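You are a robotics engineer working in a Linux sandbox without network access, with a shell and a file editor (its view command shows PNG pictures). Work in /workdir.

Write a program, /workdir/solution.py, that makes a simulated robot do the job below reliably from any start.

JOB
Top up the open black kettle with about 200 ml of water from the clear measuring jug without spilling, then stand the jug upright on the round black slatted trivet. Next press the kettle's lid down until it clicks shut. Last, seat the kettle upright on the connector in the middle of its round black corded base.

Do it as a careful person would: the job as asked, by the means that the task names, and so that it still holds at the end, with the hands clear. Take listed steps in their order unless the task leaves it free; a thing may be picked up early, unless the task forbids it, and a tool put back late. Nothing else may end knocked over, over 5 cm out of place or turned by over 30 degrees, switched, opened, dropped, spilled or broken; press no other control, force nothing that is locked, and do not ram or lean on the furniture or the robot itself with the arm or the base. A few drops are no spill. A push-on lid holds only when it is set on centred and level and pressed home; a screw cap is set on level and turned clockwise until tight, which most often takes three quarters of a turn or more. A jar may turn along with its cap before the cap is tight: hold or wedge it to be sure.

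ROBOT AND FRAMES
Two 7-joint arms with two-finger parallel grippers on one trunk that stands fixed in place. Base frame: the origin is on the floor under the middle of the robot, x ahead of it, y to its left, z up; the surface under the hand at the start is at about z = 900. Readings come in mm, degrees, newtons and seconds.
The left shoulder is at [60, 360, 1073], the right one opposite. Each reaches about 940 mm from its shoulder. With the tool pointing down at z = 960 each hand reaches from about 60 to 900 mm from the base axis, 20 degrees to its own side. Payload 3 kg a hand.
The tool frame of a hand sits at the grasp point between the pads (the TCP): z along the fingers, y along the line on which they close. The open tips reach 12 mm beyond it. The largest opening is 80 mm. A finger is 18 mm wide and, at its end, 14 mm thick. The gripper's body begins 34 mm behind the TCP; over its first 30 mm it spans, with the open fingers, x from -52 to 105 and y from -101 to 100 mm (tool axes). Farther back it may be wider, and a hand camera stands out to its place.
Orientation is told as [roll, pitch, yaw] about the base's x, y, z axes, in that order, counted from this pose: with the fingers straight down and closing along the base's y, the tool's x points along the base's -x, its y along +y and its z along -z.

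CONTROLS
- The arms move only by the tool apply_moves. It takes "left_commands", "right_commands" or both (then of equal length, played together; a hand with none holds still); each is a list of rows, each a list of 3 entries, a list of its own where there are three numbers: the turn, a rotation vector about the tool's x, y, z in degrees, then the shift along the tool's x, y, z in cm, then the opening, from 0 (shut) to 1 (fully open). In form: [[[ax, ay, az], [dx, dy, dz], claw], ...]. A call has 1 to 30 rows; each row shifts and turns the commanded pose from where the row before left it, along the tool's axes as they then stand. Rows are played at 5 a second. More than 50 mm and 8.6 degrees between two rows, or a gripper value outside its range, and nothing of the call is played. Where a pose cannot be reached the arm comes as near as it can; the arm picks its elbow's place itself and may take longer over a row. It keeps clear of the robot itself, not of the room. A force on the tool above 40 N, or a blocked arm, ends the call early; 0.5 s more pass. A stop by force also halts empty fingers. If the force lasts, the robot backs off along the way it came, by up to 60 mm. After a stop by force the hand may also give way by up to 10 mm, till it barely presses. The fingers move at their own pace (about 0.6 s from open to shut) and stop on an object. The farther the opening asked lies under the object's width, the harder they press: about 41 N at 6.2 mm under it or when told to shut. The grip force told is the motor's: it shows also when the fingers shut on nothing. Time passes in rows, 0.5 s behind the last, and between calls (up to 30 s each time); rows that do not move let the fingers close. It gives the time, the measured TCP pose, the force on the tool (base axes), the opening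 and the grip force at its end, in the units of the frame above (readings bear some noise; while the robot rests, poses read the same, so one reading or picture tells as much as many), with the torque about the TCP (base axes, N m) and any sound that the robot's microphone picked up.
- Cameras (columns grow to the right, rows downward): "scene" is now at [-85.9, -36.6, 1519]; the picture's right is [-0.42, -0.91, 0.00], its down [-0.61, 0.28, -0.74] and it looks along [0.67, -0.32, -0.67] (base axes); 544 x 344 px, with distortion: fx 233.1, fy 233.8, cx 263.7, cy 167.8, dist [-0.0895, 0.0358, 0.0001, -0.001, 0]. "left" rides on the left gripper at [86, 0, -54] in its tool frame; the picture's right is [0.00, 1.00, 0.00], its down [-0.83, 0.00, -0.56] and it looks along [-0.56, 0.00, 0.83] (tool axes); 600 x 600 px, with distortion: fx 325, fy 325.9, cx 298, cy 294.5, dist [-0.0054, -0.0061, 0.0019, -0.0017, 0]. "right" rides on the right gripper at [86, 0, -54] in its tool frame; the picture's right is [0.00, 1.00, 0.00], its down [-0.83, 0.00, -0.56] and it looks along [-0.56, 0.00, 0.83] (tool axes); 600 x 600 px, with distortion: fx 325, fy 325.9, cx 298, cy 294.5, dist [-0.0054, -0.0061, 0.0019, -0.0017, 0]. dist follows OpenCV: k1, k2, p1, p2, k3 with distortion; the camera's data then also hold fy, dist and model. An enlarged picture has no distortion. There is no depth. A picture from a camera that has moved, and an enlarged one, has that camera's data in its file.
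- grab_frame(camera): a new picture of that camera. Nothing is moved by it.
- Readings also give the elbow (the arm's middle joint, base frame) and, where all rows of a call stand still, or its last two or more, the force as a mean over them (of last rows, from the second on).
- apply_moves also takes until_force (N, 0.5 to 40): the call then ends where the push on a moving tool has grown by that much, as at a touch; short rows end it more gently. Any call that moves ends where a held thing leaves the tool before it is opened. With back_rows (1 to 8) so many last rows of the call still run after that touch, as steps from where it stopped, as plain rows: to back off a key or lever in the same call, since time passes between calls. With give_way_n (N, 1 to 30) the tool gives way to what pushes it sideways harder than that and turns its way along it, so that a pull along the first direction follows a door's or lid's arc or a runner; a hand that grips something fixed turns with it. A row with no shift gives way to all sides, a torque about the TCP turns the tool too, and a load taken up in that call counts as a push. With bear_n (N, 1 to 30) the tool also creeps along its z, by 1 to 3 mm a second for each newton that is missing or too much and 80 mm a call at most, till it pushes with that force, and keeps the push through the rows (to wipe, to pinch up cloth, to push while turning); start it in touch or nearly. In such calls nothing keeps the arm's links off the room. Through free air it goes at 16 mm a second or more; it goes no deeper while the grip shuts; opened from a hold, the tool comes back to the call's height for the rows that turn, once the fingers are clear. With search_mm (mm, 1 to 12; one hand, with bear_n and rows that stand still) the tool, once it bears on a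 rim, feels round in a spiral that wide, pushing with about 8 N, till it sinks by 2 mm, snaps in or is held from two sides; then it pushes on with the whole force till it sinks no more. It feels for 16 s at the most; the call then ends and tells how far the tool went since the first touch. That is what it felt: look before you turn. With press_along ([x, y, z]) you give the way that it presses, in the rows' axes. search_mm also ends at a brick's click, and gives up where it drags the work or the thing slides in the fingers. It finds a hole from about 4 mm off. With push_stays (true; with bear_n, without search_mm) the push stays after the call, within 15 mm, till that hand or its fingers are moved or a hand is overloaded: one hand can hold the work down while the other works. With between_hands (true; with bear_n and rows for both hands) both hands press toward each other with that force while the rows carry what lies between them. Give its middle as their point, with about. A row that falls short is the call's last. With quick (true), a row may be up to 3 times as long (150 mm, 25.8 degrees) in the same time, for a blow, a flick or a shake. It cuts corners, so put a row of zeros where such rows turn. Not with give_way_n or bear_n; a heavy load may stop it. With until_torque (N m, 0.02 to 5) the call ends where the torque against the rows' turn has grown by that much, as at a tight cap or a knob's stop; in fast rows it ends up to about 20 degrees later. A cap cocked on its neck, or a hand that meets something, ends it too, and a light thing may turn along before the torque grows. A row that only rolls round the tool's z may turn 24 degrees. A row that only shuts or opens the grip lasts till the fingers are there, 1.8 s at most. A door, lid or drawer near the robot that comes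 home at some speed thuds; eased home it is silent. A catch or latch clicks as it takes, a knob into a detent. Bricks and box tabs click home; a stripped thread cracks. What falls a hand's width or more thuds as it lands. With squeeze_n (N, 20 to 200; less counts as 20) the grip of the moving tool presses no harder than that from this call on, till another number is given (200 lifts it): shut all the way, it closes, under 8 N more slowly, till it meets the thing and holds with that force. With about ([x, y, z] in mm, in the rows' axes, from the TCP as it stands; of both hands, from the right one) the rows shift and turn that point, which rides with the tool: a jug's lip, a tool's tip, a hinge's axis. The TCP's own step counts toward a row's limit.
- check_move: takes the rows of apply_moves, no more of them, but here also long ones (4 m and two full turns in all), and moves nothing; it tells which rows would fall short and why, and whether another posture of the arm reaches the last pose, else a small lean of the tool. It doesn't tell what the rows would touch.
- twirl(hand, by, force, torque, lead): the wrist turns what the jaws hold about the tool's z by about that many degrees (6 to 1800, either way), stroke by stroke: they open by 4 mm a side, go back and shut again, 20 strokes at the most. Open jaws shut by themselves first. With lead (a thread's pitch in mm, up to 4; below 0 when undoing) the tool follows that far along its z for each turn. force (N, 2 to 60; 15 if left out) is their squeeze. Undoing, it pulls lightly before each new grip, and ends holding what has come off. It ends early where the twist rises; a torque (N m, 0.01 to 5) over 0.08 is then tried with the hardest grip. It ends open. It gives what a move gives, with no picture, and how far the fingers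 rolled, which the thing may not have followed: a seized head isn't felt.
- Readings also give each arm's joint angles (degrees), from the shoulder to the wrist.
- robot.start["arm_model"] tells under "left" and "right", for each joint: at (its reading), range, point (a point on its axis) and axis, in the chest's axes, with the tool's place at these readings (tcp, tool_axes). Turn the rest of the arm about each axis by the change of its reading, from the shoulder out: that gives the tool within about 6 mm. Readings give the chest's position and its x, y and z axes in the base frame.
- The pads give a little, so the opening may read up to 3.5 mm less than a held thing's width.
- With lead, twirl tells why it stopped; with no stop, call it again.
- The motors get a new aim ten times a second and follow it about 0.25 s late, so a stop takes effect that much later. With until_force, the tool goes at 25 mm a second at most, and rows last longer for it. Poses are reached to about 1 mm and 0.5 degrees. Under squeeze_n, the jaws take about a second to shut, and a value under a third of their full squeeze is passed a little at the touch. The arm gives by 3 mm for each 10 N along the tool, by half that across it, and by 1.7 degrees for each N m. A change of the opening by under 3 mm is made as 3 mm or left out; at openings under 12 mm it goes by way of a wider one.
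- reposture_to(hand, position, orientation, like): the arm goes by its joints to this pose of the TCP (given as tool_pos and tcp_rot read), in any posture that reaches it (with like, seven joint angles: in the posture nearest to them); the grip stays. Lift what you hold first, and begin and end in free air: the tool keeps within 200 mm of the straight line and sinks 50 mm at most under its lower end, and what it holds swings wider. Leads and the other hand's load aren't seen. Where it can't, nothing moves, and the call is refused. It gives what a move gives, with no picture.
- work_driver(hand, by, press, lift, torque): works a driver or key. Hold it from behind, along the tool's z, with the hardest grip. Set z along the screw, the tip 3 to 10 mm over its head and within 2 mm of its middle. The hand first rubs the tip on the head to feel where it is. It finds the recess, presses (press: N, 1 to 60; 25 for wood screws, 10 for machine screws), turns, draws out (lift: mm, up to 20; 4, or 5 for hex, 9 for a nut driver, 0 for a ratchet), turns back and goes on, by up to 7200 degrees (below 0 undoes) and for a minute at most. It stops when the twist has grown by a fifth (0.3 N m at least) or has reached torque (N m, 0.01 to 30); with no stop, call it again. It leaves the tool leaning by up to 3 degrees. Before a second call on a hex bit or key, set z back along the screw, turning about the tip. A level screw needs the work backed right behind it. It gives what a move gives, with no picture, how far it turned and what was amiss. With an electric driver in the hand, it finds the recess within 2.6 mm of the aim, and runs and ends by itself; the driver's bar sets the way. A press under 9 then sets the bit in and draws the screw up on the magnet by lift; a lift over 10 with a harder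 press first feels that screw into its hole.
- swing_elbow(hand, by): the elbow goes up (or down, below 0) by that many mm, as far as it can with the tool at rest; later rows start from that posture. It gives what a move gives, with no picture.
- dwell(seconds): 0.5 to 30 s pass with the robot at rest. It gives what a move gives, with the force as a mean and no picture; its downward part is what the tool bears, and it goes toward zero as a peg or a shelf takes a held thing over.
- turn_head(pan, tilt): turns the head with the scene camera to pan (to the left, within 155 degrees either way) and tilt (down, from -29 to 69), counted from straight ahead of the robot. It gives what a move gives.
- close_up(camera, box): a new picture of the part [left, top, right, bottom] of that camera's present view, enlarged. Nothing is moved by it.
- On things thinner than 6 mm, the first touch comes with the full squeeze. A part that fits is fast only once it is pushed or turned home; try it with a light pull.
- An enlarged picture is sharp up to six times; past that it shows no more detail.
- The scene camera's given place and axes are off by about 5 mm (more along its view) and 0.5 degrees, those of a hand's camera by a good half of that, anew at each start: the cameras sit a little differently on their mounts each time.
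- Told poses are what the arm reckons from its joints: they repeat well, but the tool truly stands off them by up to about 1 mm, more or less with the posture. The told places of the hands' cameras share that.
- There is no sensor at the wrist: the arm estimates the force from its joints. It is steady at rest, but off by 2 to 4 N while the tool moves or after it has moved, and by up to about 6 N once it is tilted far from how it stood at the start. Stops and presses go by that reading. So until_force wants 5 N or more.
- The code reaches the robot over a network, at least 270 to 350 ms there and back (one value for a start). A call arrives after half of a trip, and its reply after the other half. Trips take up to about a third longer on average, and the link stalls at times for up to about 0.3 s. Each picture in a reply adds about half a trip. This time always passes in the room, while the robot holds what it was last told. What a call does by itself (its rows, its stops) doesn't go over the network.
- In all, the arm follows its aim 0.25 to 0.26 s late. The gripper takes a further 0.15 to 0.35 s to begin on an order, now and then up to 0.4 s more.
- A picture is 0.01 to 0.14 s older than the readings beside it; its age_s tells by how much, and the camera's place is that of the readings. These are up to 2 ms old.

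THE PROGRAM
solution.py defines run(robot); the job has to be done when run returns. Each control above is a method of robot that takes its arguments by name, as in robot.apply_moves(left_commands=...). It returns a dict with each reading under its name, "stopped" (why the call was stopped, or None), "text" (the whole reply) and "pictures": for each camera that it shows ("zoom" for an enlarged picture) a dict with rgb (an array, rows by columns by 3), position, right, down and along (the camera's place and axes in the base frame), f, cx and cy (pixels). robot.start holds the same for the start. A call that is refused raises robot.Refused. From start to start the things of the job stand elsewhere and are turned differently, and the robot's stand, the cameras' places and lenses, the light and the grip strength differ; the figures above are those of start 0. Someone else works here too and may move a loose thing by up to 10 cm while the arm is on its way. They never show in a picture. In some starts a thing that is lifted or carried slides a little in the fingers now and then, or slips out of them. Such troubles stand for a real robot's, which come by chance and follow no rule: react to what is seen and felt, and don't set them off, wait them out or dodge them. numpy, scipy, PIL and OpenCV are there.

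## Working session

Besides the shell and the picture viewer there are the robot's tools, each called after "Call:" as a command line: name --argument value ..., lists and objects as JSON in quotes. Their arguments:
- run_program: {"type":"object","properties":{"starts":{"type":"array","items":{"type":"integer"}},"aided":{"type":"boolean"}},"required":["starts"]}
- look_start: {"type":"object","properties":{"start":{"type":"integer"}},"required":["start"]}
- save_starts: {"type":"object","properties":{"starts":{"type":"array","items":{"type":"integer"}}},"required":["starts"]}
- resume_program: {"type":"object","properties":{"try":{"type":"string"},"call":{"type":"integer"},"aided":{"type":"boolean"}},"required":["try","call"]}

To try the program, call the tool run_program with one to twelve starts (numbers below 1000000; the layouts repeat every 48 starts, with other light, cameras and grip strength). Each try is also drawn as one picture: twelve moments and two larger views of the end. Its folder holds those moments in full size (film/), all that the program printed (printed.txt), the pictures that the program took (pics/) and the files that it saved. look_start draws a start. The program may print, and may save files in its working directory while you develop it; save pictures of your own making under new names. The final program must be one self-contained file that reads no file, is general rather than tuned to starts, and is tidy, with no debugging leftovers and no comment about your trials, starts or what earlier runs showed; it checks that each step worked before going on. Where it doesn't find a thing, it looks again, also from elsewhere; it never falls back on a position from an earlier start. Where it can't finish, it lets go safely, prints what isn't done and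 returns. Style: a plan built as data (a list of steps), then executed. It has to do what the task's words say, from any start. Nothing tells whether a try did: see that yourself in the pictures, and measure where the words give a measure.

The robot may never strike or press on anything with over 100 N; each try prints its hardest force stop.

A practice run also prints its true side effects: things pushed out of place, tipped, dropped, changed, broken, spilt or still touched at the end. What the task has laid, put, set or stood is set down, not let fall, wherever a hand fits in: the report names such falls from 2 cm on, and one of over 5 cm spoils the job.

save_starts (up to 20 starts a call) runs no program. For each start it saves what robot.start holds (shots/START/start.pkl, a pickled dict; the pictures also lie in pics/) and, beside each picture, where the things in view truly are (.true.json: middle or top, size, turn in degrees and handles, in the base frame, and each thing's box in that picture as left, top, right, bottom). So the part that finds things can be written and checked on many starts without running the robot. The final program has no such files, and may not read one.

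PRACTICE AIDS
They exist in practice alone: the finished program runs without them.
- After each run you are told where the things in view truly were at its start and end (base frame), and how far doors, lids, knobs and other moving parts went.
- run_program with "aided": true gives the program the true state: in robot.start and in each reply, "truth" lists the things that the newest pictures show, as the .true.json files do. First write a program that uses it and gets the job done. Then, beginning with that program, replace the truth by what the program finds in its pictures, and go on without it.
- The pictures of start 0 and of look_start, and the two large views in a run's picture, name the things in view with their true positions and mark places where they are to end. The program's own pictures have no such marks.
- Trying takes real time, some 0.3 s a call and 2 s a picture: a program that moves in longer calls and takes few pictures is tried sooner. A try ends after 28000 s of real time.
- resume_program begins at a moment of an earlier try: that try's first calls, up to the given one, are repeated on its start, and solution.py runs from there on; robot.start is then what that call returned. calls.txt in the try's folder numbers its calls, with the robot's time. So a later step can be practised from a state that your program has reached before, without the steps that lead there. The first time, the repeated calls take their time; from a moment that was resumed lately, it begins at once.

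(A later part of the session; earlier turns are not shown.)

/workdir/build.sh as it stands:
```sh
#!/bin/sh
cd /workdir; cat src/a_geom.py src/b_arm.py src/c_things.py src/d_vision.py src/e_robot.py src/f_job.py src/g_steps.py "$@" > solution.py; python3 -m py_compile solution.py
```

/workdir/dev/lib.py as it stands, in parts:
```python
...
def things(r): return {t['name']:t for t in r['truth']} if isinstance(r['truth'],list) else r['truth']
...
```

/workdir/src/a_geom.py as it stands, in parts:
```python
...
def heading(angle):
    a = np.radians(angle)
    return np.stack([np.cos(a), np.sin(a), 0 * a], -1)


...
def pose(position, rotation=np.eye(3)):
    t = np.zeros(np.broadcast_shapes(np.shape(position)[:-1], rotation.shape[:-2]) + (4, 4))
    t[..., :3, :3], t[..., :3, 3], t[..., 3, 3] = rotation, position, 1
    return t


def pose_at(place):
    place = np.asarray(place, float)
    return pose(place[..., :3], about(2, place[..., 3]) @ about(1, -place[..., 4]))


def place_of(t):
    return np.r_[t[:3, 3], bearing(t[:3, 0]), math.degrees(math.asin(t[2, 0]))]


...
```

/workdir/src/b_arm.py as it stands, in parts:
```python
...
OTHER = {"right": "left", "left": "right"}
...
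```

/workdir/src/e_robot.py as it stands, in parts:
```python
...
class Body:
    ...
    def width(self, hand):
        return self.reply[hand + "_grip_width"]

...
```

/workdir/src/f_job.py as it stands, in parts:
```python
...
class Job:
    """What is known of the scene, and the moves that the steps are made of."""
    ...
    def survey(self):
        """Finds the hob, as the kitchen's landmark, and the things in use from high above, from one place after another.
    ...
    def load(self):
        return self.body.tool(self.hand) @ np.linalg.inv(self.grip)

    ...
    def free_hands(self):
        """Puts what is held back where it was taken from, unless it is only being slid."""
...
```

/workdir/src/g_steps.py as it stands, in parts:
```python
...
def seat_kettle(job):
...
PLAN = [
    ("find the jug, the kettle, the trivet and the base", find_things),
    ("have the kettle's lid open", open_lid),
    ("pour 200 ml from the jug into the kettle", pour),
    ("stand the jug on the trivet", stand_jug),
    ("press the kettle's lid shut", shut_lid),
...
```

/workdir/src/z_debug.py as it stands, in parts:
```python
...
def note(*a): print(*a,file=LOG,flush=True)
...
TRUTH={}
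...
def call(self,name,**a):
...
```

```bash
cd /workdir && cat src/f_job.py
```

```text
# ---------------------------------------------------------------- the job

Approach = namedtuple("Approach", "name hand grip route")
REST = np.array([-40.0, -25, 0, 110, 0, 95, 0])
SURVEYS = [{"right": (340, -290, 1400), "left": (370, 150, 1430)},
           {"right": (400, -150, 1420), "left": (500, 330, 1420)},
           {"right": (330, -420, 1380), "left": (430, 40, 1440)}]
STEEP, SLANTING = (55, 70, 85), (28, 42, 56)
DISCS = tuple(SEATS)
ROOMY = 4


def worth(approach):
    return approach.route.ease - approach.route.cost


def slid_to(slide):
    return pose_at(slide.route.ways[2][-1])


class Job:
    """What is known of the scene, and the moves that the steps are made of."""

    def __init__(self, robot):
        self.body = Body(robot)
        self.mounts, self.things = {}, {}
        self.hob = None
        self.in_use = ["kettle", "jug", "trivet", "base"]
        self.lid_open = True
        self.hand = self.held = self.taken = self.grip = None
        self.first_fill = None

    # Looking

    def view(self, hand):
        picture = self.body.call("grab_frame", camera=hand)["pictures"][hand]
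        if hand not in self.mounts:
            self.mounts[hand] = true_mount([picture, self.body.robot.start["pictures"][hand]], self.body.width(hand))
        view = View(picture, self.mounts[hand])
        view.hide([carry(self.body.tool(hand), solid) for solid in hand_solids(self.body.width(hand))])
        view.hide_balls(self.arm(OTHER[hand]))
        return view

    def shape(self, name):
        return SHAPES[name if name != "kettle" else "open kettle" if self.lid_open else "shut kettle"]

    def raised(self, name):
        return self.things[name][2, 3] > COUNTER + 8

    def fits(self, name, views, anywhere=False):
        """Fits of a thing, the likeliest first, on the whole worktop or round where it was last seen."""
        shape, leeway = self.shape(name), LEEWAY[name]
        if anywhere:
            fits = search(shape, leeway, views, *(WORKTOP + self.hob[:2]), COUNTER)
        else:
            was = pose([*self.things[name][:2, 3], COUNTER]) if name in DISCS else self.things[name]
            if name == "kettle" and self.raised(name):
                leeway, views = LEEWAY["raised kettle"], [view.past(SHAPES["base"], self.things["base"]) for view in views]
            unmoved = settle(shape, leeway, was, views)
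            fits = sorted([unmoved, *search(shape, leeway, views, was[:2, 3] - 120, was[:2, 3] + 120, was[2, 3])],
                          key=lambda fit: merit(fit) + 0.1 * (fit is unmoved), reverse=True)
        return [(t, share, count) for t, share, count in fits
                if (t[0, 3] < self.hob[0] or t[1, 3] > self.hob[1]) and t[2, 3] > COUNTER - 3
                and (name not in DISCS or (stripes_on(t, views) > 0.06) == (name == "trivet"))]

    def find(self, name, views, anywhere=False):
        """Notes where a thing stands, if it is surely seen."""
        sure = [t for t, share, count in self.fits(name, views, anywhere) if share > 0.65 and count > 40]
        if sure:
            self.things[name] = sure[0]
        return bool(sure)

    def survey(self):
        """Finds the hob, as the kitchen's landmark, and the things in use from high above, from one place after another.

        Returns the last views.
        """
        missing = list(self.in_use)
        for places in SURVEYS:
            for hand, place in places.items():
                room, now = self.room(hand, self.arm(OTHER[hand])), self.body.joints(hand)
                goals = room.postures(pose(place, about(1, 12) @ TOOL_DOWN))
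                self.body.take_posture(room, *sorted(goals, key=lambda q: np.linalg.norm(q - now))[:3])
            views = [self.view(hand) for hand in places]
            if self.hob is None:
                hob, share, _ = search(SHAPES["hob"], LEEWAY["hob"], views, (340, -600), (760, -100), COUNTER)[0]
                self.hob = hob[:3, 3] if share > 0.6 else None
            if self.hob is not None:
                missing = [name for name in missing
                           if not (name in self.things and self.find(name, views) or self.find(name, views, True))]
            if not missing:
                return views
        raise Trouble("not found: " + ", ".join(missing))

    def watch(self, hand, name, slopes, clear_of=NO_BALLS, screen=NO_BALLS):
        """Takes a hand to where its camera has a good view of a thing."""
        other = self.arm(OTHER[hand])
        room = self.room(hand, np.vstack([other + [0, 0, 0, 50], clear_of]))
        height = {"jug": 100, "kettle": 130}.get(name, 20)
        lookouts = room.lookouts(self.body.joints(hand), name, carry(self.things[name], ring(80, height, 8)),
                                 [330, 450, 620], slopes, screen if len(screen) else other)
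        if not self.body.take_posture(self.room(hand, other), *lookouts[:10]):
            self.rest(hand)

    def look_at(self, name):
        """Finds a thing anew, from close by, or else from above."""
        hand = "left" if self.things[name][1, 3] > -50 else "right"
        self.watch(hand, name, STEEP)
        if not self.find(name, [self.view(hand)]):
            self.survey()

    def confirm(self, name, hands, within=18):
        """Makes sure that a thing still stands where it was seen. Returns the views that it went by."""
        views = [self.view(hand) for hand in hands]
        for t, share, _ in self.fits(name, views)[:1]:
            if share > 0.4 and apart(t, self.things[name]) < within:
                self.things[name] = t
                return views
        raise Trouble(f"the {name} is not where it was")

    def stays(self, name):
        """Whether the thing that the load is meant for shows no sign of having been moved. If it was, notes where to."""
        views, was = [self.view(OTHER[self.hand]).past(self.shape(self.held), self.load())], self.things[name]
        t, share, count = refine(self.shape(name), was, views, [4, 4, 0, 0, 0, 0 if name in DISCS else 2])
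        if share > 0.7 and count > 60 and apart(t, was) > 7:
            self.things[name] = t
        elif share < 0.5 and count > 25 and not self.find(name, views) and share < 0.25:
            raise Trouble(f"the {name} is not where it was")
        return apart(was, self.things[name]) < 7

    def feel_grip(self, needed=True):
        """Measures how the held thing lies in the fingers. Returns the holding hand's view."""
        if not self.body.grips(self.hand):
            raise Trouble(f"the {self.held} is not in the hand")
        views = [self.view(hand) for hand in ([self.hand] if self.held == "jug" else [self.hand, OTHER[self.hand]])]
        tool = self.body.tool(self.hand)
        t, share = in_hand(self.shape(self.held), self.held, self.taken, self.grip, tool, views)
        if share > 0.25:
            self.grip = np.linalg.inv(t) @ tool
        elif needed:
            raise Trouble(f"the {self.held} is not to be seen in the hand")
        return views[0]

    def check_grip(self):
        """Measures how the held thing lies in the fingers, and makes sure that it is not on its way out of them."""
        self.feel_grip()
        if math.dist(self.grip[:3, 3], self.taken[:3, 3]) > 9:
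            raise Trouble(f"the {self.held} has slid in the fingers")

    def kettle_views(self):
        """Two slanting views of the kettle, which is measured in them."""
        for hand in OTHER:
            self.watch(hand, "kettle", SLANTING)
        return self.confirm("kettle", list(OTHER), 50)

    def look_at_lid(self):
        self.lid_open = True
        share, count = open_lid_in(self.kettle_views(), self.things["kettle"])
        self.lid_open = share > 0.42 or count < 10

    def kettle_in_seat(self):
        """How far the kettle stands from its seat in the base, which it may have pushed a little."""
        views = [view.past(self.shape("kettle"), self.things["kettle"]) for view in self.kettle_views()]
        base, share, count = refine(SHAPES["base"], self.things["base"], views, [8, 8, 0, 0, 0, 0], (14, 9, 7, 5, 4, 3))
        if share > 0.6 and count > 30:
            self.things["base"] = base
        return self.things["kettle"][:3, 3] - seat_on(self.things, "base")

    # Planning

    def arm(self, hand):
        return swept_by(hand, self.body.joints(hand)[None])

    def room(self, hand, other_arm=NO_BALLS, things=None):
        things = things or {name: t for name, t in self.things.items() if name != self.held}
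        if self.held and self.hand != hand:
            things = {**things, self.held: self.load()}
        return Room(hand, room_posts(things, self.lid_open), room_blocks(self.hob), other_arm)

    def load(self):
        return self.body.tool(self.hand) @ np.linalg.inv(self.grip)

    def approaches(self, name, hands, grips, legs_for, lift, things):
        """Hands, grips and routes to take a thing and go on by the legs for that grip, the best first."""
        found = []
        for hand in hands:
            room = self.room(hand, things=things)
            for grip in grips:
                first = backed(place_of(things[name]), grip, REACH_IN)
                found += [Approach(name, hand, grip, route)
                          for route in routes(room, room.postures(pose_at(first) @ grip, [name]), first,
                                              taking_legs(name, grip, lift) + legs_for(grip))]
        return sorted(found, key=worth, reverse=True)

    def for_pouring(self, things):
        return self.approaches("jug", ["right"], POURING_GRIPS,
                               lambda grip: pouring_legs(things, swivelled(grip, 10), (-8, 10)), HOVER, things)

    def for_standing(self, things):
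        return self.approaches("jug", list(OTHER), SLIDING_GRIPS["jug"], lambda grip: trivet_legs(things, grip), HOVER, things)

    def for_seating(self, things):
        return self.approaches("kettle", ["left"], CARRYING_GRIPS, lambda grip: seating_legs(things, grip), HOVER, things)

    def slides(self, name):
        """A few different ways to slide a thing toward where it is handy."""
        def legs_for(grip):
            return sliding_legs(name, grip, lambda p: ways_to_handy(name, self.hob, p), lambda p: awkwardness(name, self.hob, p))

        chosen = []
        for slide in self.approaches(name, list(OTHER), SLIDING_GRIPS[name], legs_for, 0, self.things):
            if all(apart(slid_to(slide), slid_to(other)) > 50 for other in chosen):
                chosen.append(slide)
        return chosen[:8]

    def arrange(self, names, approaches_for):
        """Slides things about, if need be, until there is a roomy approach. Returns the approaches that there are then."""
        def ease(approaches):
            return min(approaches[0].route.ease, ROOMY + 2) if approaches else 0

        def promise(slide):
            before, after = self.things[slide.name], slid_to(slide)
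            gain = awkwardness(slide.name, self.hob, place_of(before)) - awkwardness(slide.name, self.hob, place_of(after))
            return 10 * (ease(approaches_for({**self.things, slide.name: after})) - ease(now)) + gain + slide.route.ease / 2

        now = approaches_for(self.things)
        for _ in range(5):
            if ease(now) > ROOMY:
                break
            slides = [slide for name in names if not self.raised(name) for slide in self.slides(name)]
            promises = [promise(slide) for slide in slides]
            if max(promises, default=0) < 10:
                break
            self.slide(slides[np.argmax(promises)])
            now = approaches_for(self.things)
        return now

    # Moving

    def rest(self, hand):
        if not self.body.take_posture(self.room(hand, self.arm(OTHER[hand])), REST, REST + [25, 15, 0, 0, 0, 0, 0]):
            raise Trouble(f"no free way for the {hand} arm")

    def make_way(self, hand, swept):
        """Gets the other arm out of the way of this one."""
        if gap_to_balls(self.arm(OTHER[hand]), swept) < 50:
            self.rest(OTHER[hand])

    def go(self, hand, route, legs):
        """Brings an arm to the start of a route, with the other one clear of its first legs."""
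        self.make_way(hand, swept_by(hand, np.vstack(route.trail[:legs + 1])))
        for in_the_way in (OTHER[hand], hand, None):
            if self.body.take_posture(self.room(hand, self.arm(OTHER[hand])), route.trail[0][0]):
                return
            if in_the_way:
                self.rest(in_the_way)
        raise Trouble(f"no free way for the {hand} arm")

    def reach(self, approaches):
        """Brings an open hand before a thing's handle, and has a last look at the thing. Returns that hand's view."""
        if not approaches:
            raise Trouble("it is out of reach")
        name, hand, grip, route = approaches[0]
        self.body.set_claw(hand, 0.7)
        self.go(hand, route, 2)
        if name == "kettle":
            self.watch(OTHER[hand], name, SLANTING, swept_by(hand, np.vstack(route.trail[:3])))
        views = self.confirm(name, [hand, OTHER[hand]] if name == "kettle" else [hand])
        self.hand, self.taken, self.grip = hand, grip, grip
        return views[0]

    def take(self, name, lift):
        """Grips the thing that the hand has reached for, and lifts it a little."""
        place = place_of(self.things[name])
        grip = np.linalg.inv(pose_at(place)) @ self.things[name] @ self.grip
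        self.body.follow(self.hand, grip, [backed(place, grip, REACH_IN - 10), place], 15)
        self.body.set_claw(self.hand, 0.0)
        if not 4 < self.body.width(self.hand) < 32:
            raise Trouble(f"the fingers missed the {name}'s handle")
        self.held = name
        self.body.follow(self.hand, grip, [moved(place, lift * UP)], 8)

    def plan(self, legs):
        """The route with the load that suits all the legs, or at least the first two."""
        room, q = self.room(self.hand), self.body.joints(self.hand)
        slack = 12 - room.ease(q, legs[0].touching, self.held, legs[0].load, legs[0].bulk)
        for count in (len(legs), 2):
            for route in routes(room, [q], place_of(self.load()), legs[:count], -4, slack):
                return route
        raise Trouble(f"no free way with the {self.held}")

    def advance(self, legs):
        """Follows the first of the legs."""
        route = self.plan(legs)
        self.make_way(self.hand, swept_by(self.hand, np.vstack(route.trail[:3]), legs[0].load))
        self.body.follow(self.hand, self.grip, [place_of(self.load()), *route.ways[0]], 15)

    def bring(self, legs_for, goal):
        """Brings the load to another thing, which the free hand watches, as it may be moved meanwhile."""
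        for _ in range(4):
            legs = legs_for(self.things, self.grip)
            trail = self.plan(legs).trail
            self.watch(OTHER[self.hand], goal, SLANTING,
                       swept_by(self.hand, np.vstack(trail[:3]), legs[0].load) + [0, 0, 0, 20],
                       swept_by(self.hand, trail[1][-1:], legs[0].load))
            if self.stays(goal):
                self.advance(legs_for(self.things, self.grip))
                if self.stays(goal):
                    return
        raise Trouble(f"the {goal} does not stay in its place")

    def lower(self, depth, force):
        self.body.shift(self.hand, -depth * UP, 1.5, until_force=force)

    def set_down(self, spot, heights=(26, 17)):
        """Brings the load to some heights over a spot, measuring it anew for each, lowers it until it is borne, and lets go."""
        for height in heights:
            self.feel_grip(needed=False)
            self.body.follow(self.hand, self.grip, [np.r_[spot + height * UP, place_of(self.load())[3], 0]], 8)
        self.lower(self.load()[2, 3] - spot[2] + 3, 13)
        place = place_of(self.load())
        if place[2] > spot[2] + 14:
            self.body.shift(self.hand, 30 * UP, 5)
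            raise Trouble(f"something is in the way under the {self.held}")
        self.things[self.held] = pose_at([*place[:4], 0])
        self.let_go()

    def hook_in(self, seat):
        """Dips the kettle's foot into the base's dish and draws it against the rim, which lines the two up.

        Returns whether there was a dish. If the foot meets a flat top instead, the kettle is brought over its middle.
        """
        def move(out, height, tilt, speed):
            self.body.follow(self.hand, self.grip, [footed_place(seat, place_of(self.load())[3], out, height, tilt)], speed)

        for more in (12, 0):
            self.feel_grip(needed=False)
            move(*np.add(DIPPED, (0, more, 0)), 8)
        self.lower(DIPPED[1] + 2, 8)
        floor = (self.load() @ [KETTLE_FOOT, 0, 0, 1])[2] - seat[2]
        if floor > 3.5:
            move(0, floor + 8, 0, 5)
            return False
        for stage in ((DIPPED[0], *DRAWN[1:]), DRAWN, LEVELLED):
            move(*np.add(stage, (0, floor, 0)), 3)
        self.things["base"] = pose((LEVELLED[0] - 3) * heading(place_of(self.load())[3])) @ self.things["base"]
        return True

    def let_go(self):
        """Opens the fingers and draws them back. Until they are clear of the handle, the hand counts as engaged."""
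        self.held = None
        self.body.set_claw(self.hand, 0.7)
        tool = self.body.tool(self.hand)
        try:
            self.body.shift(self.hand, -REACH_IN * tool[:3, 2])
        except Trouble:
            if math.dist(self.body.tool(self.hand)[:3, 3], tool[:3, 3]) < REACH_IN / 2:
                raise
        self.hand = None

    def slide(self, approach):
        """Slides a thing over the counter, with its handle raised a little."""
        name, (start,), (goal,) = approach.name, *approach.route.ways[1:3]
        self.reach([approach])
        self.take(name, 4)
        self.advance(sliding_legs(name, self.grip, lambda p: [[np.r_[goal[:2], p[2], p[3] + goal[3] - start[3], 0]]]))
        self.put_down(self.load()[:2, 3])
        self.look_at(name)

    def put_down(self, spot):
        """Lets a thing sink back to the height that it was taken from, at a spot close by, and lets go."""
        place = np.r_[spot, self.things[self.held][2, 3], place_of(self.load())[3], 0]
        self.body.follow(self.hand, self.grip, [place], 3)
        self.things[self.held] = pose_at(place)
        self.let_go()

    def free_hands(self):
        """Puts what is held back where it was taken from, unless it is only being slid."""
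        if self.held and self.body.grips(self.hand):
            home, now = self.things[self.held][:3, 3], self.load()[:3, 3]
            if math.dist(home[:2], now[:2]) < 55 and now[2] < home[2] + 1.5 * HOVER:
                self.put_down(home[:2])
            elif now[2] < home[2] + 10:
                self.put_down(now[:2])
            else:
                self.advance(placing_legs(self.held, home, self.grip, DISCS))
                self.set_down(home)
        if self.hand:
            self.let_go()
```

```bash
cd /workdir && cat src/z_debug.py src/z_ref.py; cat toff.py; cat sm.sh lg.sh
```

```text
# ---- dev only
import pickle,time as _time
np.set_printoptions(suppress=True,precision=1,linewidth=200)
LOG=open('log.txt','w');DATA=[];_J=[]
def note(*a): print(*a,file=LOG,flush=True)
def true_things(r):
    T={t['name']:t for t in r.get('truth',[])};o={}
    for n,k,off in(('jug','measuring jug',15.5),('kettle','kettle',31.5)):
        if k in T: o[n]=np.r_[np.array(T[k]['centre'][:2])-off*heading(T[k]['yaw'])[:2],T[k]['foot_top_z'][0],T[k]['yaw'],T[k]['tilt']]
    for n,k in(('trivet','trivet'),('base','kettle base')):
        if k in T: o[n]=np.r_[T[k].get('top',T[k].get('centre')),0,0]
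    return o
TRUTH={}
_call=Body.call
def call(self,name,**a):
    try: r=_call(self,name,**a)
    except Trouble as e:
        note('   ! refused',name,str(e)[-60:],a.get('hand'),self.joints(a.get('hand','left')),'->',np.array(a.get('like',0)),np.array(a.get('position',0)),'other',self.joints(OTHER[a.get('hand','left')]));raise
    if name=='grab_frame': TRUTH.update(true_things(r))
    elif r.get('stopped') or 'heard' in r['text'] or 'out of reach' in r['text']: note('   !',name,r.get('stopped'),[l[:200] for l in r['text'].split('\n') if 'heard' in l or 'reach' in l])
    if name=='reposture_to':
        d=self.joints(a['hand'])-a['like']
        if abs(d).max()>8: note('   ! posture off',np.array(a['like']),d)
    CALLS[0]+=1
    return r
CALLS=[0];Body.call=call
def logged(name,fmt):
    f=globals()[name]
    def g(*a,**k):
        r=f(*a,**k);fmt(r,*a,**k);return r
    globals()[name]=g
def shname(sh): return next((k for k,v in SHAPES.items() if v is sh),'?')
def f_search(r,sh,lee,views,*a):
    n=shname(sh).split()[-1];note('  search',shname(sh),' | '.join('%s %.2f %d'%(place_of(t)[[0,1,3]] if n!='base' else np.r_[t[:3,3],lean(t)],s,c) for t,s,c in r[:2]),'err',(place_of(r[0][0])-TRUTH[n])[[0,1,3]] if n in TRUTH else '')
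    keep('search',shname(sh),views,r[0][0],TRUTH.get(n))
def f_hand(r,sh,nm,grip,last,tool,views):
    n=shname(sh).split()[-1];P=pose(grip[:3,3]);d=np.linalg.inv(tool@np.linalg.inv(grip)@P)@r[0]@P
    note('  in_hand',n,place_of(r[0]),'roll %.1f'%math.degrees(math.asin(r[0][2,1])),'%.2f'%r[1],'moved',np.r_[d[:3,3],turn_between(np.eye(4),d)],'true',TRUTH.get(n))
    keep('hand',shname(sh),views,r[0],grip,tool)
def keep(kind,sh,views,t,*more):
    DATA.append((kind,sh,[dict(v.__dict__,rgb=cv2.imencode('.jpg',v.rgb.astype(np.uint8),[1,97])[1],light=None,red=None,clear=cv2.imencode('.png',v.clear)[1]) for v in views],t,*more));note('     #%d call %d'%(len(DATA)-1,CALLS[0]))
_refine=refine
def refine(sh,g,views,leeway,*a):
    r=_refine(sh,g,views,leeway,*a)
    if list(leeway)==[3,3,2,2,2,1]: note('  seated',place_of(r[0]),'lean %.1f'%lean(r[0]),'%.2f %d'%r[1:],'base',_J[0].things['base'][:2,3],'true',TRUTH.get('kettle'),TRUTH.get('base'))
    if list(leeway)[:2]==[4,4]: note('   still',shname(sh),'%.2f %d'%r[1:],'by %.1f'%apart(g,r[0]));keep('stays',shname(sh),views,r[0])
    return r
logged('search',f_search);logged('in_hand',f_hand)
def f_water(r,t,v,a,b): note('  water %.0f %.2f'%r,'in %.0f..%.0f'%(a,b))
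_water=water_in;logged('water_in',f_water)
def method(name,fmt):
    f=getattr(Job,name)
    def g(self,*a,**k):
        t=_time.time();r=f(self,*a,**k);fmt(self,r,_time.time()-t,*a,**k);return r
    setattr(Job,name,g)
def fa(r): return (r.name,r.hand,r.grip[:3,3].round().tolist(),r.grip[:3,2].round(1).tolist(),'ease %.1f cost %.1f'%(r.route.ease,r.route.cost),r.route.place.round().tolist())
method('arrange',lambda s,r,t,names,*a,**k:note('  arranged',names,'%.1fs'%t,r and fa(r[0])))
method('slide',lambda s,r,t,a:note('  slid',fa(a),'to',place_of(slid_to(a)),'is',place_of(s.things[a.name])))
method('take',lambda s,r,t,*a:note('  took',s.held,s.body.width(s.hand),s.body.reply[s.hand+'_grasp_force'],'F',s.body.reply[s.hand+'_ft_force']))
method('stays',lambda s,r,t,n:note('  stays',n,r,place_of(s.things[n])[[0,1,3]],'true',TRUTH.get(n)))
method('confirm',lambda s,r,t,n,*a:note('  confirmed',n,place_of(s.things[n]),'true',TRUTH.get(n)))
method('advance',lambda s,r,t,*a,**k:note('  advanced',place_of(s.load()),s.body.joints(s.hand).round(),'w',s.body.width(s.hand)))
method('lower',lambda s,r,t,*a:note('  lowered',place_of(s.load()),'foot %.1f'%(s.load()@[77,0,0,1])[2],'F',s.body.reply[s.hand+'_ft_force']))
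method('hook_in',lambda s,r,t,a:note('  hooked',r,a,'F',s.body.reply[s.hand+'_ft_force'],'w',s.body.width(s.hand)))
method('kettle_in_seat',lambda s,r,t:note('  seated',r,'lean %.1f'%lean(s.things['kettle']),'kettle',place_of(s.things['kettle']),'base',s.things['base'][:3,3],'true',TRUTH.get('kettle'),TRUTH.get('base')))
logged('open_lid_in',lambda r,*a:note('  lid open %.2f %d'%r))
method('watch',lambda s,r,t,h,n,*a:note('  watch',h,n,s.body.tool(h)[:3,3].round(),'%.1fs'%t))
def wrapstep(what,step):
    def g(job):
        _J[:]=[job];note('==',what,'t',job.body.reply['t'],'call',CALLS[0])
        try: return step(job)
        except Trouble as e: note('TROUBLE',e,'call',CALLS[0]);raise
    return what,g
_lg=Job.let_go
def lg(s): note('  let go',place_of(s.load()) if s.held else '','F',s.body.reply[s.hand+'_ft_force'],'call',CALLS[0]);_lg(s)
Job.let_go=lg
PLAN[:]=[wrapstep(*p) for p in PLAN]
_run=run
def run(robot):
    try: _run(robot)
    finally: pickle.dump(DATA,open('data.pkl','wb'));note('end t',_J[0].body.reply['t'])
def referee(job):
    b=job.body;hand='right';o=[]
    for rep in range(2):
        room=job.room(hand,job.arm(OTHER[hand]));c=job.things['jug'][:3,3]+25*UP
        L=room.lookouts(b.joints(hand),'jug',c+ring(50,0,8),[300,380],[15,25],job.arm(OTHER[hand]))
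        if rep: L=[q for q in L if math.dist(tool_at(hand,q)[:3,3],b.tool(hand)[:3,3])>300]
        if not b.take_posture(room,*L[:8]): continue
        v=job.view(hand);u=v.project(c);r=95*pixels_per_mm(v,c[None])
        z=b.call('close_up',camera=hand,box=[int(x) for x in(u[0]-r,u[1]-r,u[0]+r,u[1]+r)])['pictures']['zoom']
        t=pose_at(TRUTH['jug']*[1,1,1,1,0]) if 'jug' in TRUTH else job.things['jug'];o.append((t,View(z,job.mounts[hand])));ZZ.append((t,z,job.mounts[hand]))
    if o: note('REFEREE',['%.0f %.2f'%_water(*s,5,600) for s in o]);pickle.dump(ZZ,open('zoom.pkl','wb'))
ZZ=[]
PLAN[1:1]=[wrapstep('ref',referee)]
PLAN[-1:-1]=[wrapstep('ref',referee)]
import time,sys,json
for f in('a_geom','b_arm','c_things','d_vision','e_robot','f_job','g_steps'): exec(open(f'/workdir/src/{f}.py').read())
from truths import layout,NS
np.set_printoptions(suppress=True,precision=0,linewidth=200)
H=json.load(open('hobs.json'))
def job_of(n):
    j=Job(type('R',(),{'start':{}}));j.things={k:pose_at([v[0],v[1],900,v[3],0]) for k,v in layout(n).items()};j.hob=np.array(H[str(n)]);return j
def simslide(j,a):
    j.things[a.name]=slid_to(a);j.log+=f' {a.name}:{a.hand[0]}{[i for i,g in enumerate(SLIDING_GRIPS[a.name]) if g is a.grip][0]} e{a.route.ease:.0f}{a.route.ways[2][-1][[0,1,3]]}'
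Job.slide=simslide
if __name__=='__main__':
  for n in ([int(x) for x in sys.argv[1:]] or NS):
    j=job_of(n);j.log='';t=time.time()
    a=j.arrange(['jug','kettle'],j.for_pouring);j.log+=' POUR '+str(a and (round(a[0].route.ease),[i for i,g in enumerate(POURING_GRIPS) if g is a[0].grip][0]))
    j.things['jug']=pose_at(a[0].route.ways[-1][0]) if a else j.things['trivet']
    j.lid_open=False;a=j.arrange(['kettle'],j.for_seating);j.log+=' SEAT %s'%(a and round(a[0].route.ease))
    print(n,j.log,'%.0fs'%(time.time()-t),flush=True)
#!/bin/sh
# short log
for f in /workdir/runs/$1*/log.txt; do echo "## $f"; grep -E 'REFEREE|water|TROUBLE|slid|seated|lowered|hooked|let go|took|  ! (apply|refused)|^end|stays.*False' $f | grep -v -E 'heard: click|as much as was asked|let go  F' | cut -c1-${2:-150}; done
#!/bin/sh
grep -v '^     #' /workdir/runs/$1*/log.txt | cut -c1-${2:-170}
```

```bash
cd /workdir && ./build.sh src/z_debug.py && echo built && (OMP_NUM_THREADS=1 nohup python3 toff.py > toff3.out 2>&1 &) ; sleep 120; cat toff3.out; head -8 toff2.out; ./lg.sh 039_start147 200 | tail -60
```

```text
built
0  kettle:r3 e4[400.  50.  92.] POUR (9, 1) SEAT 13 37s
1  kettle:l3 e5[ 460.   50. -251.] POUR (12, 0) SEAT 14 22s
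2  POUR (6, 1) SEAT 11 2s
3  jug:l5 e15[ 380. -280.   51.] POUR (11, 0) kettle:l4 e20[405.  69. 103.] SEAT 11 45s
0  kettle:r3 e7[351.  62.  92.] POUR (18, 0) SEAT 8 41s
1  kettle:l3 e5[ 460.   50. -251.] POUR (10, 1) SEAT 14 24s
2  kettle:l3 e4[ 400.   50. -246.] POUR (17, 0) SEAT 14 35s
3  jug:l1 e10[ 380. -280.   51.] POUR (10, 0) kettle:l3 e19[460.  50. 103.] SEAT 14 37s
4  jug:l0 e20[ 386. -210.  -36.] POUR (13, 0) SEAT 12 21s
5  kettle:r3 e3[400. -20.  97.] POUR (9, 1) SEAT 14 29s
6  POUR (13, 0) SEAT 2 3s
7  POUR (5, 1) SEAT 14 3s
  stays base True [830.7 253.8  -0. ] true None
  in_hand kettle [ 830.   253.2  958.8 -148.8   -1. ] roll 0.7 0.73 moved [ 3.1  0.9 -0.   0.9  1.1  1.7] true None
  in_hand kettle [ 833.1  258.1  944.6 -148.5   -1.9] roll -1.0 0.74 moved [2.  1.2 0.  0.2 2.  2.1] true None
   ! apply_moves stopped in row 11 (left hand): the force on the tool changed by as much as was asked; the commanded pose now lies on the row's line, as far along as the tool got []
  let go [ 831.   255.6  924.8 -148.4   -1.2] F [3.2, -3.1, -2.4] call 127
  set down over 8.8
  watch right kettle [ 770.   37. 1161.] 13.1s
  watch left kettle [ 613.  309. 1161.] 9.9s
  search shut kettle [827.3 253.4  20.8] 0.69 304 | [ 842.3  250.1 -146.4] 0.59 441 err 
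  confirmed kettle [ 832.6  251.5  923.4 -149.2   -0.6] true None
  seated [ 1.  -2.8  7.4] lean 3.0 kettle [ 832.6  251.5  923.4 -149.2   -0.6] base [831.8 254.5 899.5] true None None
TROUBLE the kettle does not sink onto the connector call 135
== seat the kettle on its base t 375.1 call 142
  arranged ['kettle'] 0.3s ('kettle', 'left', [81.0, 0.0, 179.0], [-0.4, 0.9, 0.0], 'ease 18.9 cost 0.2', [783.0, 289.0, 916.0, -149.0, 0.0])
   ! posture off [ 17.5  -0.8  -6.9 105.7  85.3  75.2 -23.2] [ 12.4  -0.1 -12.3  -0.   -0.2  -0.1  -0.1]
  watch right kettle [ 771.   54. 1204.] 11.1s
  search shut kettle [819.  241.9  19.9] 0.57 369 | [ 837.6  243.2 -151.2] 0.56 375 err 
  confirmed kettle [ 829.9  253.   924.2 -148.3    0.1] true None
  took kettle 25.4 28.0 F [4.5, -1.3, -9.9]
  in_hand kettle [ 822.7  234.   959.  -160.4    4.6] roll -3.7 0.69 moved [  2.6  10.2  -0.6  -4.2  -4.6 -12.2] true None
  watch right base [ 744.   22. 1194.] 6.9s
   still base 1.00 47 by 1.7
  stays base True [831.8 254.5  -0. ] true None
  advanced [ 831.   253.6  956.  -160.3    0.1] [  9.  11.  -5. 118. 142.  53. -62.] w 25.9
   still base 1.00 53 by 1.9
  stays base True [831.8 254.5  -0. ] true None
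  in_hand kettle [ 819.9  252.7  950.6 -160.2    4.4] roll -2.1 0.81 moved [  0.7  14.7  -1.1  -6.8  -8.6 -12.1] true None
  in_hand kettle [ 823.9  257.6  939.  -159.9    1.7] roll -2.1 0.82 moved [  0.5  14.9  -1.2  -8.7 -10.5 -11.9] true None
   ! apply_moves stopped in row 12 (left hand): the force on the tool changed by as much as was asked; the commanded pose now lies on the row's line, as far along as the tool got []
  let go [ 833.8  252.3  926.7 -160.1   -1.4] F [5.3, -2.2, -1.5] call 168
  set down over 10.7
  watch right kettle [ 766.   62. 1196.] 5.7s
  watch left kettle [ 614.  310. 1161.] 20.5s
  search shut kettle [ 826.2  259.9 -161.8] 0.83 499 | [822.  262.2  42.4] 0.61 297 err 
  confirmed kettle [ 826.2  259.9  926.4 -161.8   -5. ] true None
  seated [-5.4  4.  10.4] lean 6.7 kettle [ 826.2  259.9  926.4 -161.8   -5. ] base [831.9 256.1 899.5] true None None
TROUBLE the kettle does not sink onto the connector call 177
== seat the kettle on its base t 456.6 call 184
  arranged ['kettle'] 0.9s ('kettle', 'left', [81.0, 0.0, 179.0], [-0.6, -0.8, -0.0], 'ease 15.5 cost 0.2', [814.0, 199.0, 916.0, -162.0, 0.0])
   ! posture off [ 24.1   3.1   6.3  77.2 -14.  115.5  32.9] [-9.9  0.  10.4 -0.  -0.2  0.1  0.3]
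   ! refused reposture_to posture_to was refused: it found no way there; nothing moved right [ 5.5  2.  13.2 73.2 20.4 96.7 48.7] -> [11.5 31.4 18.4 53.3 36.1 66.9 88.5] [ 727.9   41.  1336.2] other [
  watch right kettle [ 731.   32. 1330.] 23.0s
  search shut kettle [814.5 266.   58. ] 0.48 313 | [ 815.5  267.1 -138.8] 0.48 304 err 
  confirmed kettle [ 826.2  257.8  926.9 -161.9   -4.6] true None
   ! apply_moves stopped in row 5 (left hand): the held thing left the tool; the commanded pose is now the measured one []
TROUBLE the left hand was stopped: stopped in row 5 (left hand): the held thing left the tool; the commanded pose is now the measured one call 198
  let go [ 826.4  257.6  944.3 -161.8   -4.5] F [4.3, -2.0, -1.3] call 198
== seat the kettle on its base t 502.2 call 206
  arranged ['kettle'] 0.9s ('kettle', 'left', [81.0, 0.0, 179.0], [-0.6, -0.8, -0.0], 'ease 15.7 cost 0.2', [814.0, 199.0, 916.0, -162.0, 0.0])
   ! refused reposture_to posture_to was refused: it found no way there; nothing moved right [-8.8  2.5 28.  73.6 16.2 95.5 47.1] -> [ 1.6 34.1 36.6 53.8 23.8 64.3 92.4] [ 728.3   40.9 1336.6] other [
  watch right kettle [ 730.   32. 1330.] 22.6s
  search shut kettle [ 805.8  267.7 -171.3] 0.80 417 | [ 807.8  269.4 -136.4] 0.73 299 err 
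TROUBLE the kettle is not where it was call 215
== seat the kettle on its base t 531.8 call 221
  arranged ['kettle'] 0.8s ('kettle', 'left', [81.0, 0.0, 179.0], [-0.6, -0.8, -0.0], 'ease 15.7 cost 0.2', [814.0, 199.0, 916.0, -162.0, 0.0])
   ! posture off [-5.4 37.8 51.  54.4 12.4 62.8 96.4] [ 51.1  -0.6 -97.8  -4.   64.2  18.3 -15.1]
  watch right kettle [ 730.   32. 1331.] 50.1s
  search shut kettle [ 806.1  267.9 -171.3] 0.80 418 | [808.6 269.8  33.8] 0.69 352 err 
TROUBLE the kettle is not where it was call 233
end t 578.1
```

```bash
cd /workdir && cat src/x1.py src/x2.py src/x3.py src/x4.py; grep -n '^==' runs/039_start147*/log.txt runs/039_start149*/log.txt runs/039_start170*/log.txt | cut -c1-150; ls runs | tail -20; cat toff3.out
```

```text
def run(robot):
    b=Body(robot);b.claw['left']=0.0;h='left'
    def show(s):
        r=b.reply;T=true_things(b.call('grab_frame',camera='right'));b.reply=r
        print(s,b.tool(h)[:3,3],'F',r['left_ft_force'],'w',b.width(h),T.get('kettle'),T.get('base'),r['stopped'] and r['stopped'][:60])
    show('start')
    b.call('close_up',camera='right',box=[170,80,410,320])
    for i in range(6):
        b.shift(h,-5*UP,2.5);show('down')
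        if i in(2,5): b.call('close_up',camera='right',box=[170,80,410,320])


import pickle
np.set_printoptions(suppress=True,precision=1,linewidth=200)
def true_things(r):
    T={t['name']:t for t in r['truth']};o={}
    for n,k,off in(('jug','measuring jug',15.5),('kettle','kettle',31.5)):
        if k in T: o[n]=pose_at(np.r_[np.array(T[k]['centre'][:2])-off*heading(T[k]['yaw'])[:2],T[k]['foot_top_z'][0],T[k]['yaw'],0])
    for n,k in(('trivet','trivet'),('base','kettle base')):
        if k in T: o[n]=pose(np.r_[T[k].get('top',T[k].get('centre'))[:2],900])
    return o
def run(robot):
    b=Body(robot);T=true_things(robot.start);out={'truth':robot.start['truth'],'start':robot.start['pictures']}
    def room(h): 
        a,t=arm_balls(OTHER[h],b.joints(OTHER[h]));return Room(h,room_posts(T,True),room_blocks(np.array({0:[504,-450,900],1:[554,-350,900]}[int(abs(T['jug'][1,3]+437)>5)])),np.vstack([a,balls_in(t,HAND_BALLS)]))
    def snap(k,c): out[k]=b.call('grab_frame',camera=c)['pictures'][c];out[k]['width']=b.width(c) if c!='scene' else 0;out[k]['tool']=b.tool(c) if c!='scene' else 0;out[k]['q']=(b.joints('left'),b.joints('right'));out[k]['hand']=c
    for h,n,z,d in(('right','jug',80,280),('left','kettle',150,380)):
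        q0=b.joints(h)
        for slope,turns in((25,[-60]),(25,[60]),(35,[0]),(50,[120]),(50,[-120]),(55,[180]),(60,[0]),(88,range(0,360,45))):
            q=room(h).lookout(b.joints(h),n,T[n][:3,3]+z*UP,[d],[slope],turns)
            if q is None: print('none',n,slope,turns);continue
            t=b.reply['t']
            try: b.take_posture(room(h),q)
            except Trouble as e: print(e);continue
            snap((n,slope,turns[0]),h)
        b.take_posture(room(h),q0)
    pickle.dump(out,open('data.pkl','wb'))

PLAN[2:]=[("x",lambda j:0)]
ATTEMPTS=1
_f=Body.follow
def f(self,hand,grip,places,speed=25.0,**o):
    if o.get('until_force')!=12: return _f(self,hand,grip,places,speed,**o)
    for p in places:
        r=_f(self,hand,grip,[p],speed,**o);g=self.call('grab_frame',camera=OTHER[hand])
        T={t['name']:t for t in g['truth']}
        note('arc',p,r,self.reply[hand+'_ft_force'],self.reply[hand+'_ft_torque'],self.width(hand),{k:v for k,v in T.get('kettle lid',{}).items() if k not in('box','name','size')},true_things(g).get('kettle'))
        if r: return r
    return False
Body.follow=f
runs/039_start147/log.txt:1:== find the jug, the kettle, the trivet and the base t 0.0 call 0
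runs/039_start147/log.txt:13:== have the kettle's lid open t 3.2 call 4
runs/039_start147/log.txt:14:== pour 200 ml from the jug into the kettle t 3.2 call 4
runs/039_start147/log.txt:55:== stand the jug on the trivet t 179.3 call 57
runs/039_start147/log.txt:73:== press the kettle's lid shut t 207.5 call 70
runs/039_start147/log.txt:81:== seat the kettle on its base t 250.6 call 87
runs/039_start147/log.txt:126:== seat the kettle on its base t 375.1 call 142
runs/039_start147/log.txt:158:== seat the kettle on its base t 456.6 call 184
runs/039_start147/log.txt:169:== seat the kettle on its base t 502.2 call 206
runs/039_start147/log.txt:176:== seat the kettle on its base t 531.8 call 221
runs/039_start149/log.txt:1:== find the jug, the kettle, the trivet and the base t 0.0 call 0
runs/039_start149/log.txt:13:== have the kettle's lid open t 3.2 call 4
runs/039_start149/log.txt:14:== pour 200 ml from the jug into the kettle t 3.2 call 4
runs/039_start149/log.txt:33:== pour 200 ml from the jug into the kettle t 48.6 call 18
runs/039_start149/log.txt:51:== pour 200 ml from the jug into the kettle t 82.0 call 32
runs/039_start149/log.txt:70:== pour 200 ml from the jug into the kettle t 113.5 call 46
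runs/039_start149/log.txt:100:== stand the jug on the trivet t 226.0 call 80
runs/039_start149/log.txt:118:== press the kettle's lid shut t 259.3 call 95
runs/039_start149/log.txt:126:== seat the kettle on its base t 304.3 call 113
runs/039_start149/log.txt:162:== seat the kettle on its base t 411.9 call 165
runs/039_start149/log.txt:195:== seat the kettle on its base t 534.7 call 222
runs/039_start149/log.txt:198:== seat the kettle on its base t 538.0 call 226
runs/039_start149/log.txt:201:== seat the kettle on its base t 541.3 call 230
runs/039_start170/log.txt:1:== find the jug, the kettle, the trivet and the base t 0.0 call 0
runs/039_start170/log.txt:13:== have the kettle's lid open t 3.1 call 4
runs/039_start170/log.txt:14:== pour 200 ml from the jug into the kettle t 3.1 call 4
runs/039_start170/log.txt:45:== stand the jug on the trivet t 121.7 call 37
runs/039_start170/log.txt:63:== press the kettle's lid shut t 165.9 call 54
runs/039_start170/log.txt:71:== seat the kettle on its base t 204.6 call 68
runs/039_start170/log.txt:106:== seat the kettle on its base t 307.4 call 116
runs/039_start170/log.txt:117:== seat the kettle on its base t 366.1 call 141
runs/039_start170/log.txt:125:== seat the kettle on its base t 407.9 call 159
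runs/039_start170/log.txt:132:== seat the kettle on its base t 451.0 call 179
033_start169
034_start128
035_start13
036_start33
037_start33
038_start33
039_start144
039_start146
039_start147
039_start148
039_start149
039_start151
039_start152
039_start153
039_start170
039_start176
039_start177
039_start180
040_start112
040_start128
0  kettle:r3 e4[400.  50.  92.] POUR (9, 1) SEAT 13 37s
1  kettle:l3 e5[ 460.   50. -251.] POUR (12, 0) SEAT 14 22s
2  POUR (6, 1) SEAT 11 2s
3  jug:l5 e15[ 380. -280.   51.] POUR (11, 0) kettle:l4 e20[405.  69. 103.] SEAT 11 45s
```

```bash
cd /workdir && cat > src/x6.py <<'EOF'


ERRS=[(0,0),(10,0),(-10,0),(0,10),(0,-10),(-8,8)]
ERR=[(0,0)]
_hook=Job.hook_in
def hook(self,seat):
    yaw=place_of(self.load())[3];e=ERR[0][0]*heading(yaw)+ERR[0][1]*heading(yaw+90)
    note('ERR',ERR[0]);r=_hook(self,seat+e)
    self.body.call('grab_frame',camera='right');note('  after hook',place_of(self.load()),'true',TRUTH.get('kettle'),TRUTH.get('base'))
    return r
Job.hook_in=hook
def prep(job):
    b=job.body
    b.robot.start.setdefault('pictures',{})
    for h in OTHER:
        r=b.call('grab_frame',camera=h);b.robot.start['pictures'][h]=r['pictures'][h];b.claw[h]=b.width(h)/80.1 if b.width(h)<75 else 1.0
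    b.call('grab_frame',camera='scene')
    job.lid_open=False;job.in_use=['kettle','base']
    job.survey()
    for n in('jug','trivet'): job.things[n]=pose_at(TRUTH[n]*[1,1,1,1,0]) if n=='jug' else pose([*TRUTH[n][:2],900])
def trials(job):
    for e in ERRS:
        ERR[0]=e
        try: seat_kettle(job);note('RESULT ok',e)
        except Trouble as t:
            note('RESULT TROUBLE',e,t);job.free_hands();job.in_use=['kettle'];job.survey()
PLAN[:]=[('prep',prep),('trials',trials),PLAN[-1]]
EOF
./build.sh src/x6.py src/z_debug.py; tail -8 runs/039_start147/calls.txt >/dev/null; sed -n 84,90p runs/039_start147/calls.txt | cut -c1-150
```

```text
84 244.6 s apply_moves
85 247.2 s apply_moves
86 248.9 s apply_moves
87 250.6 s apply_moves
88 253.6 s reposture_to
89 253.9 s grab_frame
90 263.2 s apply_moves
```

Call:
resume_program --try "039_start147" --call 87 --aided true

```text
start 147: the program ran to its end; ended at 965 s after 311 calls; force stops 0; side effects: none; picture: runs/041_start147/film.png
truly, at the start (base frame, mm): measuring jug middle [279.0, -183.0, 972.0], turned 171.0 degrees; kettle middle [428.0, 90.0, 998.0], turned 43.0 degrees; trivet top [657.0, -240.0, 918.0], turned 177.0 degrees; kettle lid middle [444.0, 105.0, 1156.0], turned to 81.8 degrees (shut 0.0, open 82.0); kettle base top [830.0, 255.0, 917.0], turned 140.0 degrees; tap spout middle [612.0, 590.0, 1172.0], turned to 0.0 degrees (shut 0.0, open 60.0)
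truly, at the end (base frame, mm): measuring jug middle [655.0, -224.0, 990.0], turned 93.0 degrees; kettle middle [814.0, 245.0, 1022.0], turned -169.0 degrees; kettle lid middle [847.0, 242.0, 1121.0], turned to -0.0 degrees (shut 0.0, open 82.0); tap spout middle [612.0, 590.0, 1172.0], turned to 0.0 degrees (shut 0.0, open 60.0); slotted turner middle [333.0, -620.0, 916.0], turned 0.0 degrees; whisk middle [290.0, -700.0, 926.0], turned 0.0 degrees; left zone key middle [474.0, -590.0, 905.0], slid to -0.0 (shut 0.0, open 2.0); right zone key middle [474.0, -700.0, 905.0], slid to -0.0 (shut 0.0, open 2.0); plus key middle [474.0, -525.0, 905.0], slid to -0.0 (shut 0.0, open 2.0); minus key middle [474.0, -485.0, 905.0], slid to -0.0 (shut 0.0, open 2.0); hob power key middle [474.0, -440.0, 905.0], slid to -0.0 (shut 0.0, open 2.0)
truly, parts that move: kettle lid turns from 0 (shut) to 82 (open) degrees: 81.8 at the start, -0 to 81.8 on the way, -0 at the end; tap spout turns from 0 (shut) to 60 (open) degrees: 0 at the start, 0 to 0 on the way, 0 at the end; kettle switch turns from 0 (shut) to 14 (open) degrees: 0 at the start, 0 to 0 on the way, -0 at the end; top drawer unit drawer slides from 0 (shut) to 635 (open) mm: 0 at the start, 0 to 0 on the way, 0 at the end; hob power key slides from 0 (shut) to 2 (open) mm: -0 at the start, -0 to -0 on the way, -0 at the end; minus key slides from 0 (shut) to 2 (open) mm: -0 at the start, -0 to -0 on the way, -0 at the end; left zone key slides from 0 (shut) to 2 (open) mm: -0 at the start, -0 to -0 on the way, -0 at the end; plus key slides from 0 (shut) to 2 (open) mm: -0 at the start, -0 to -0 on the way, -0 at the end
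Done.
```

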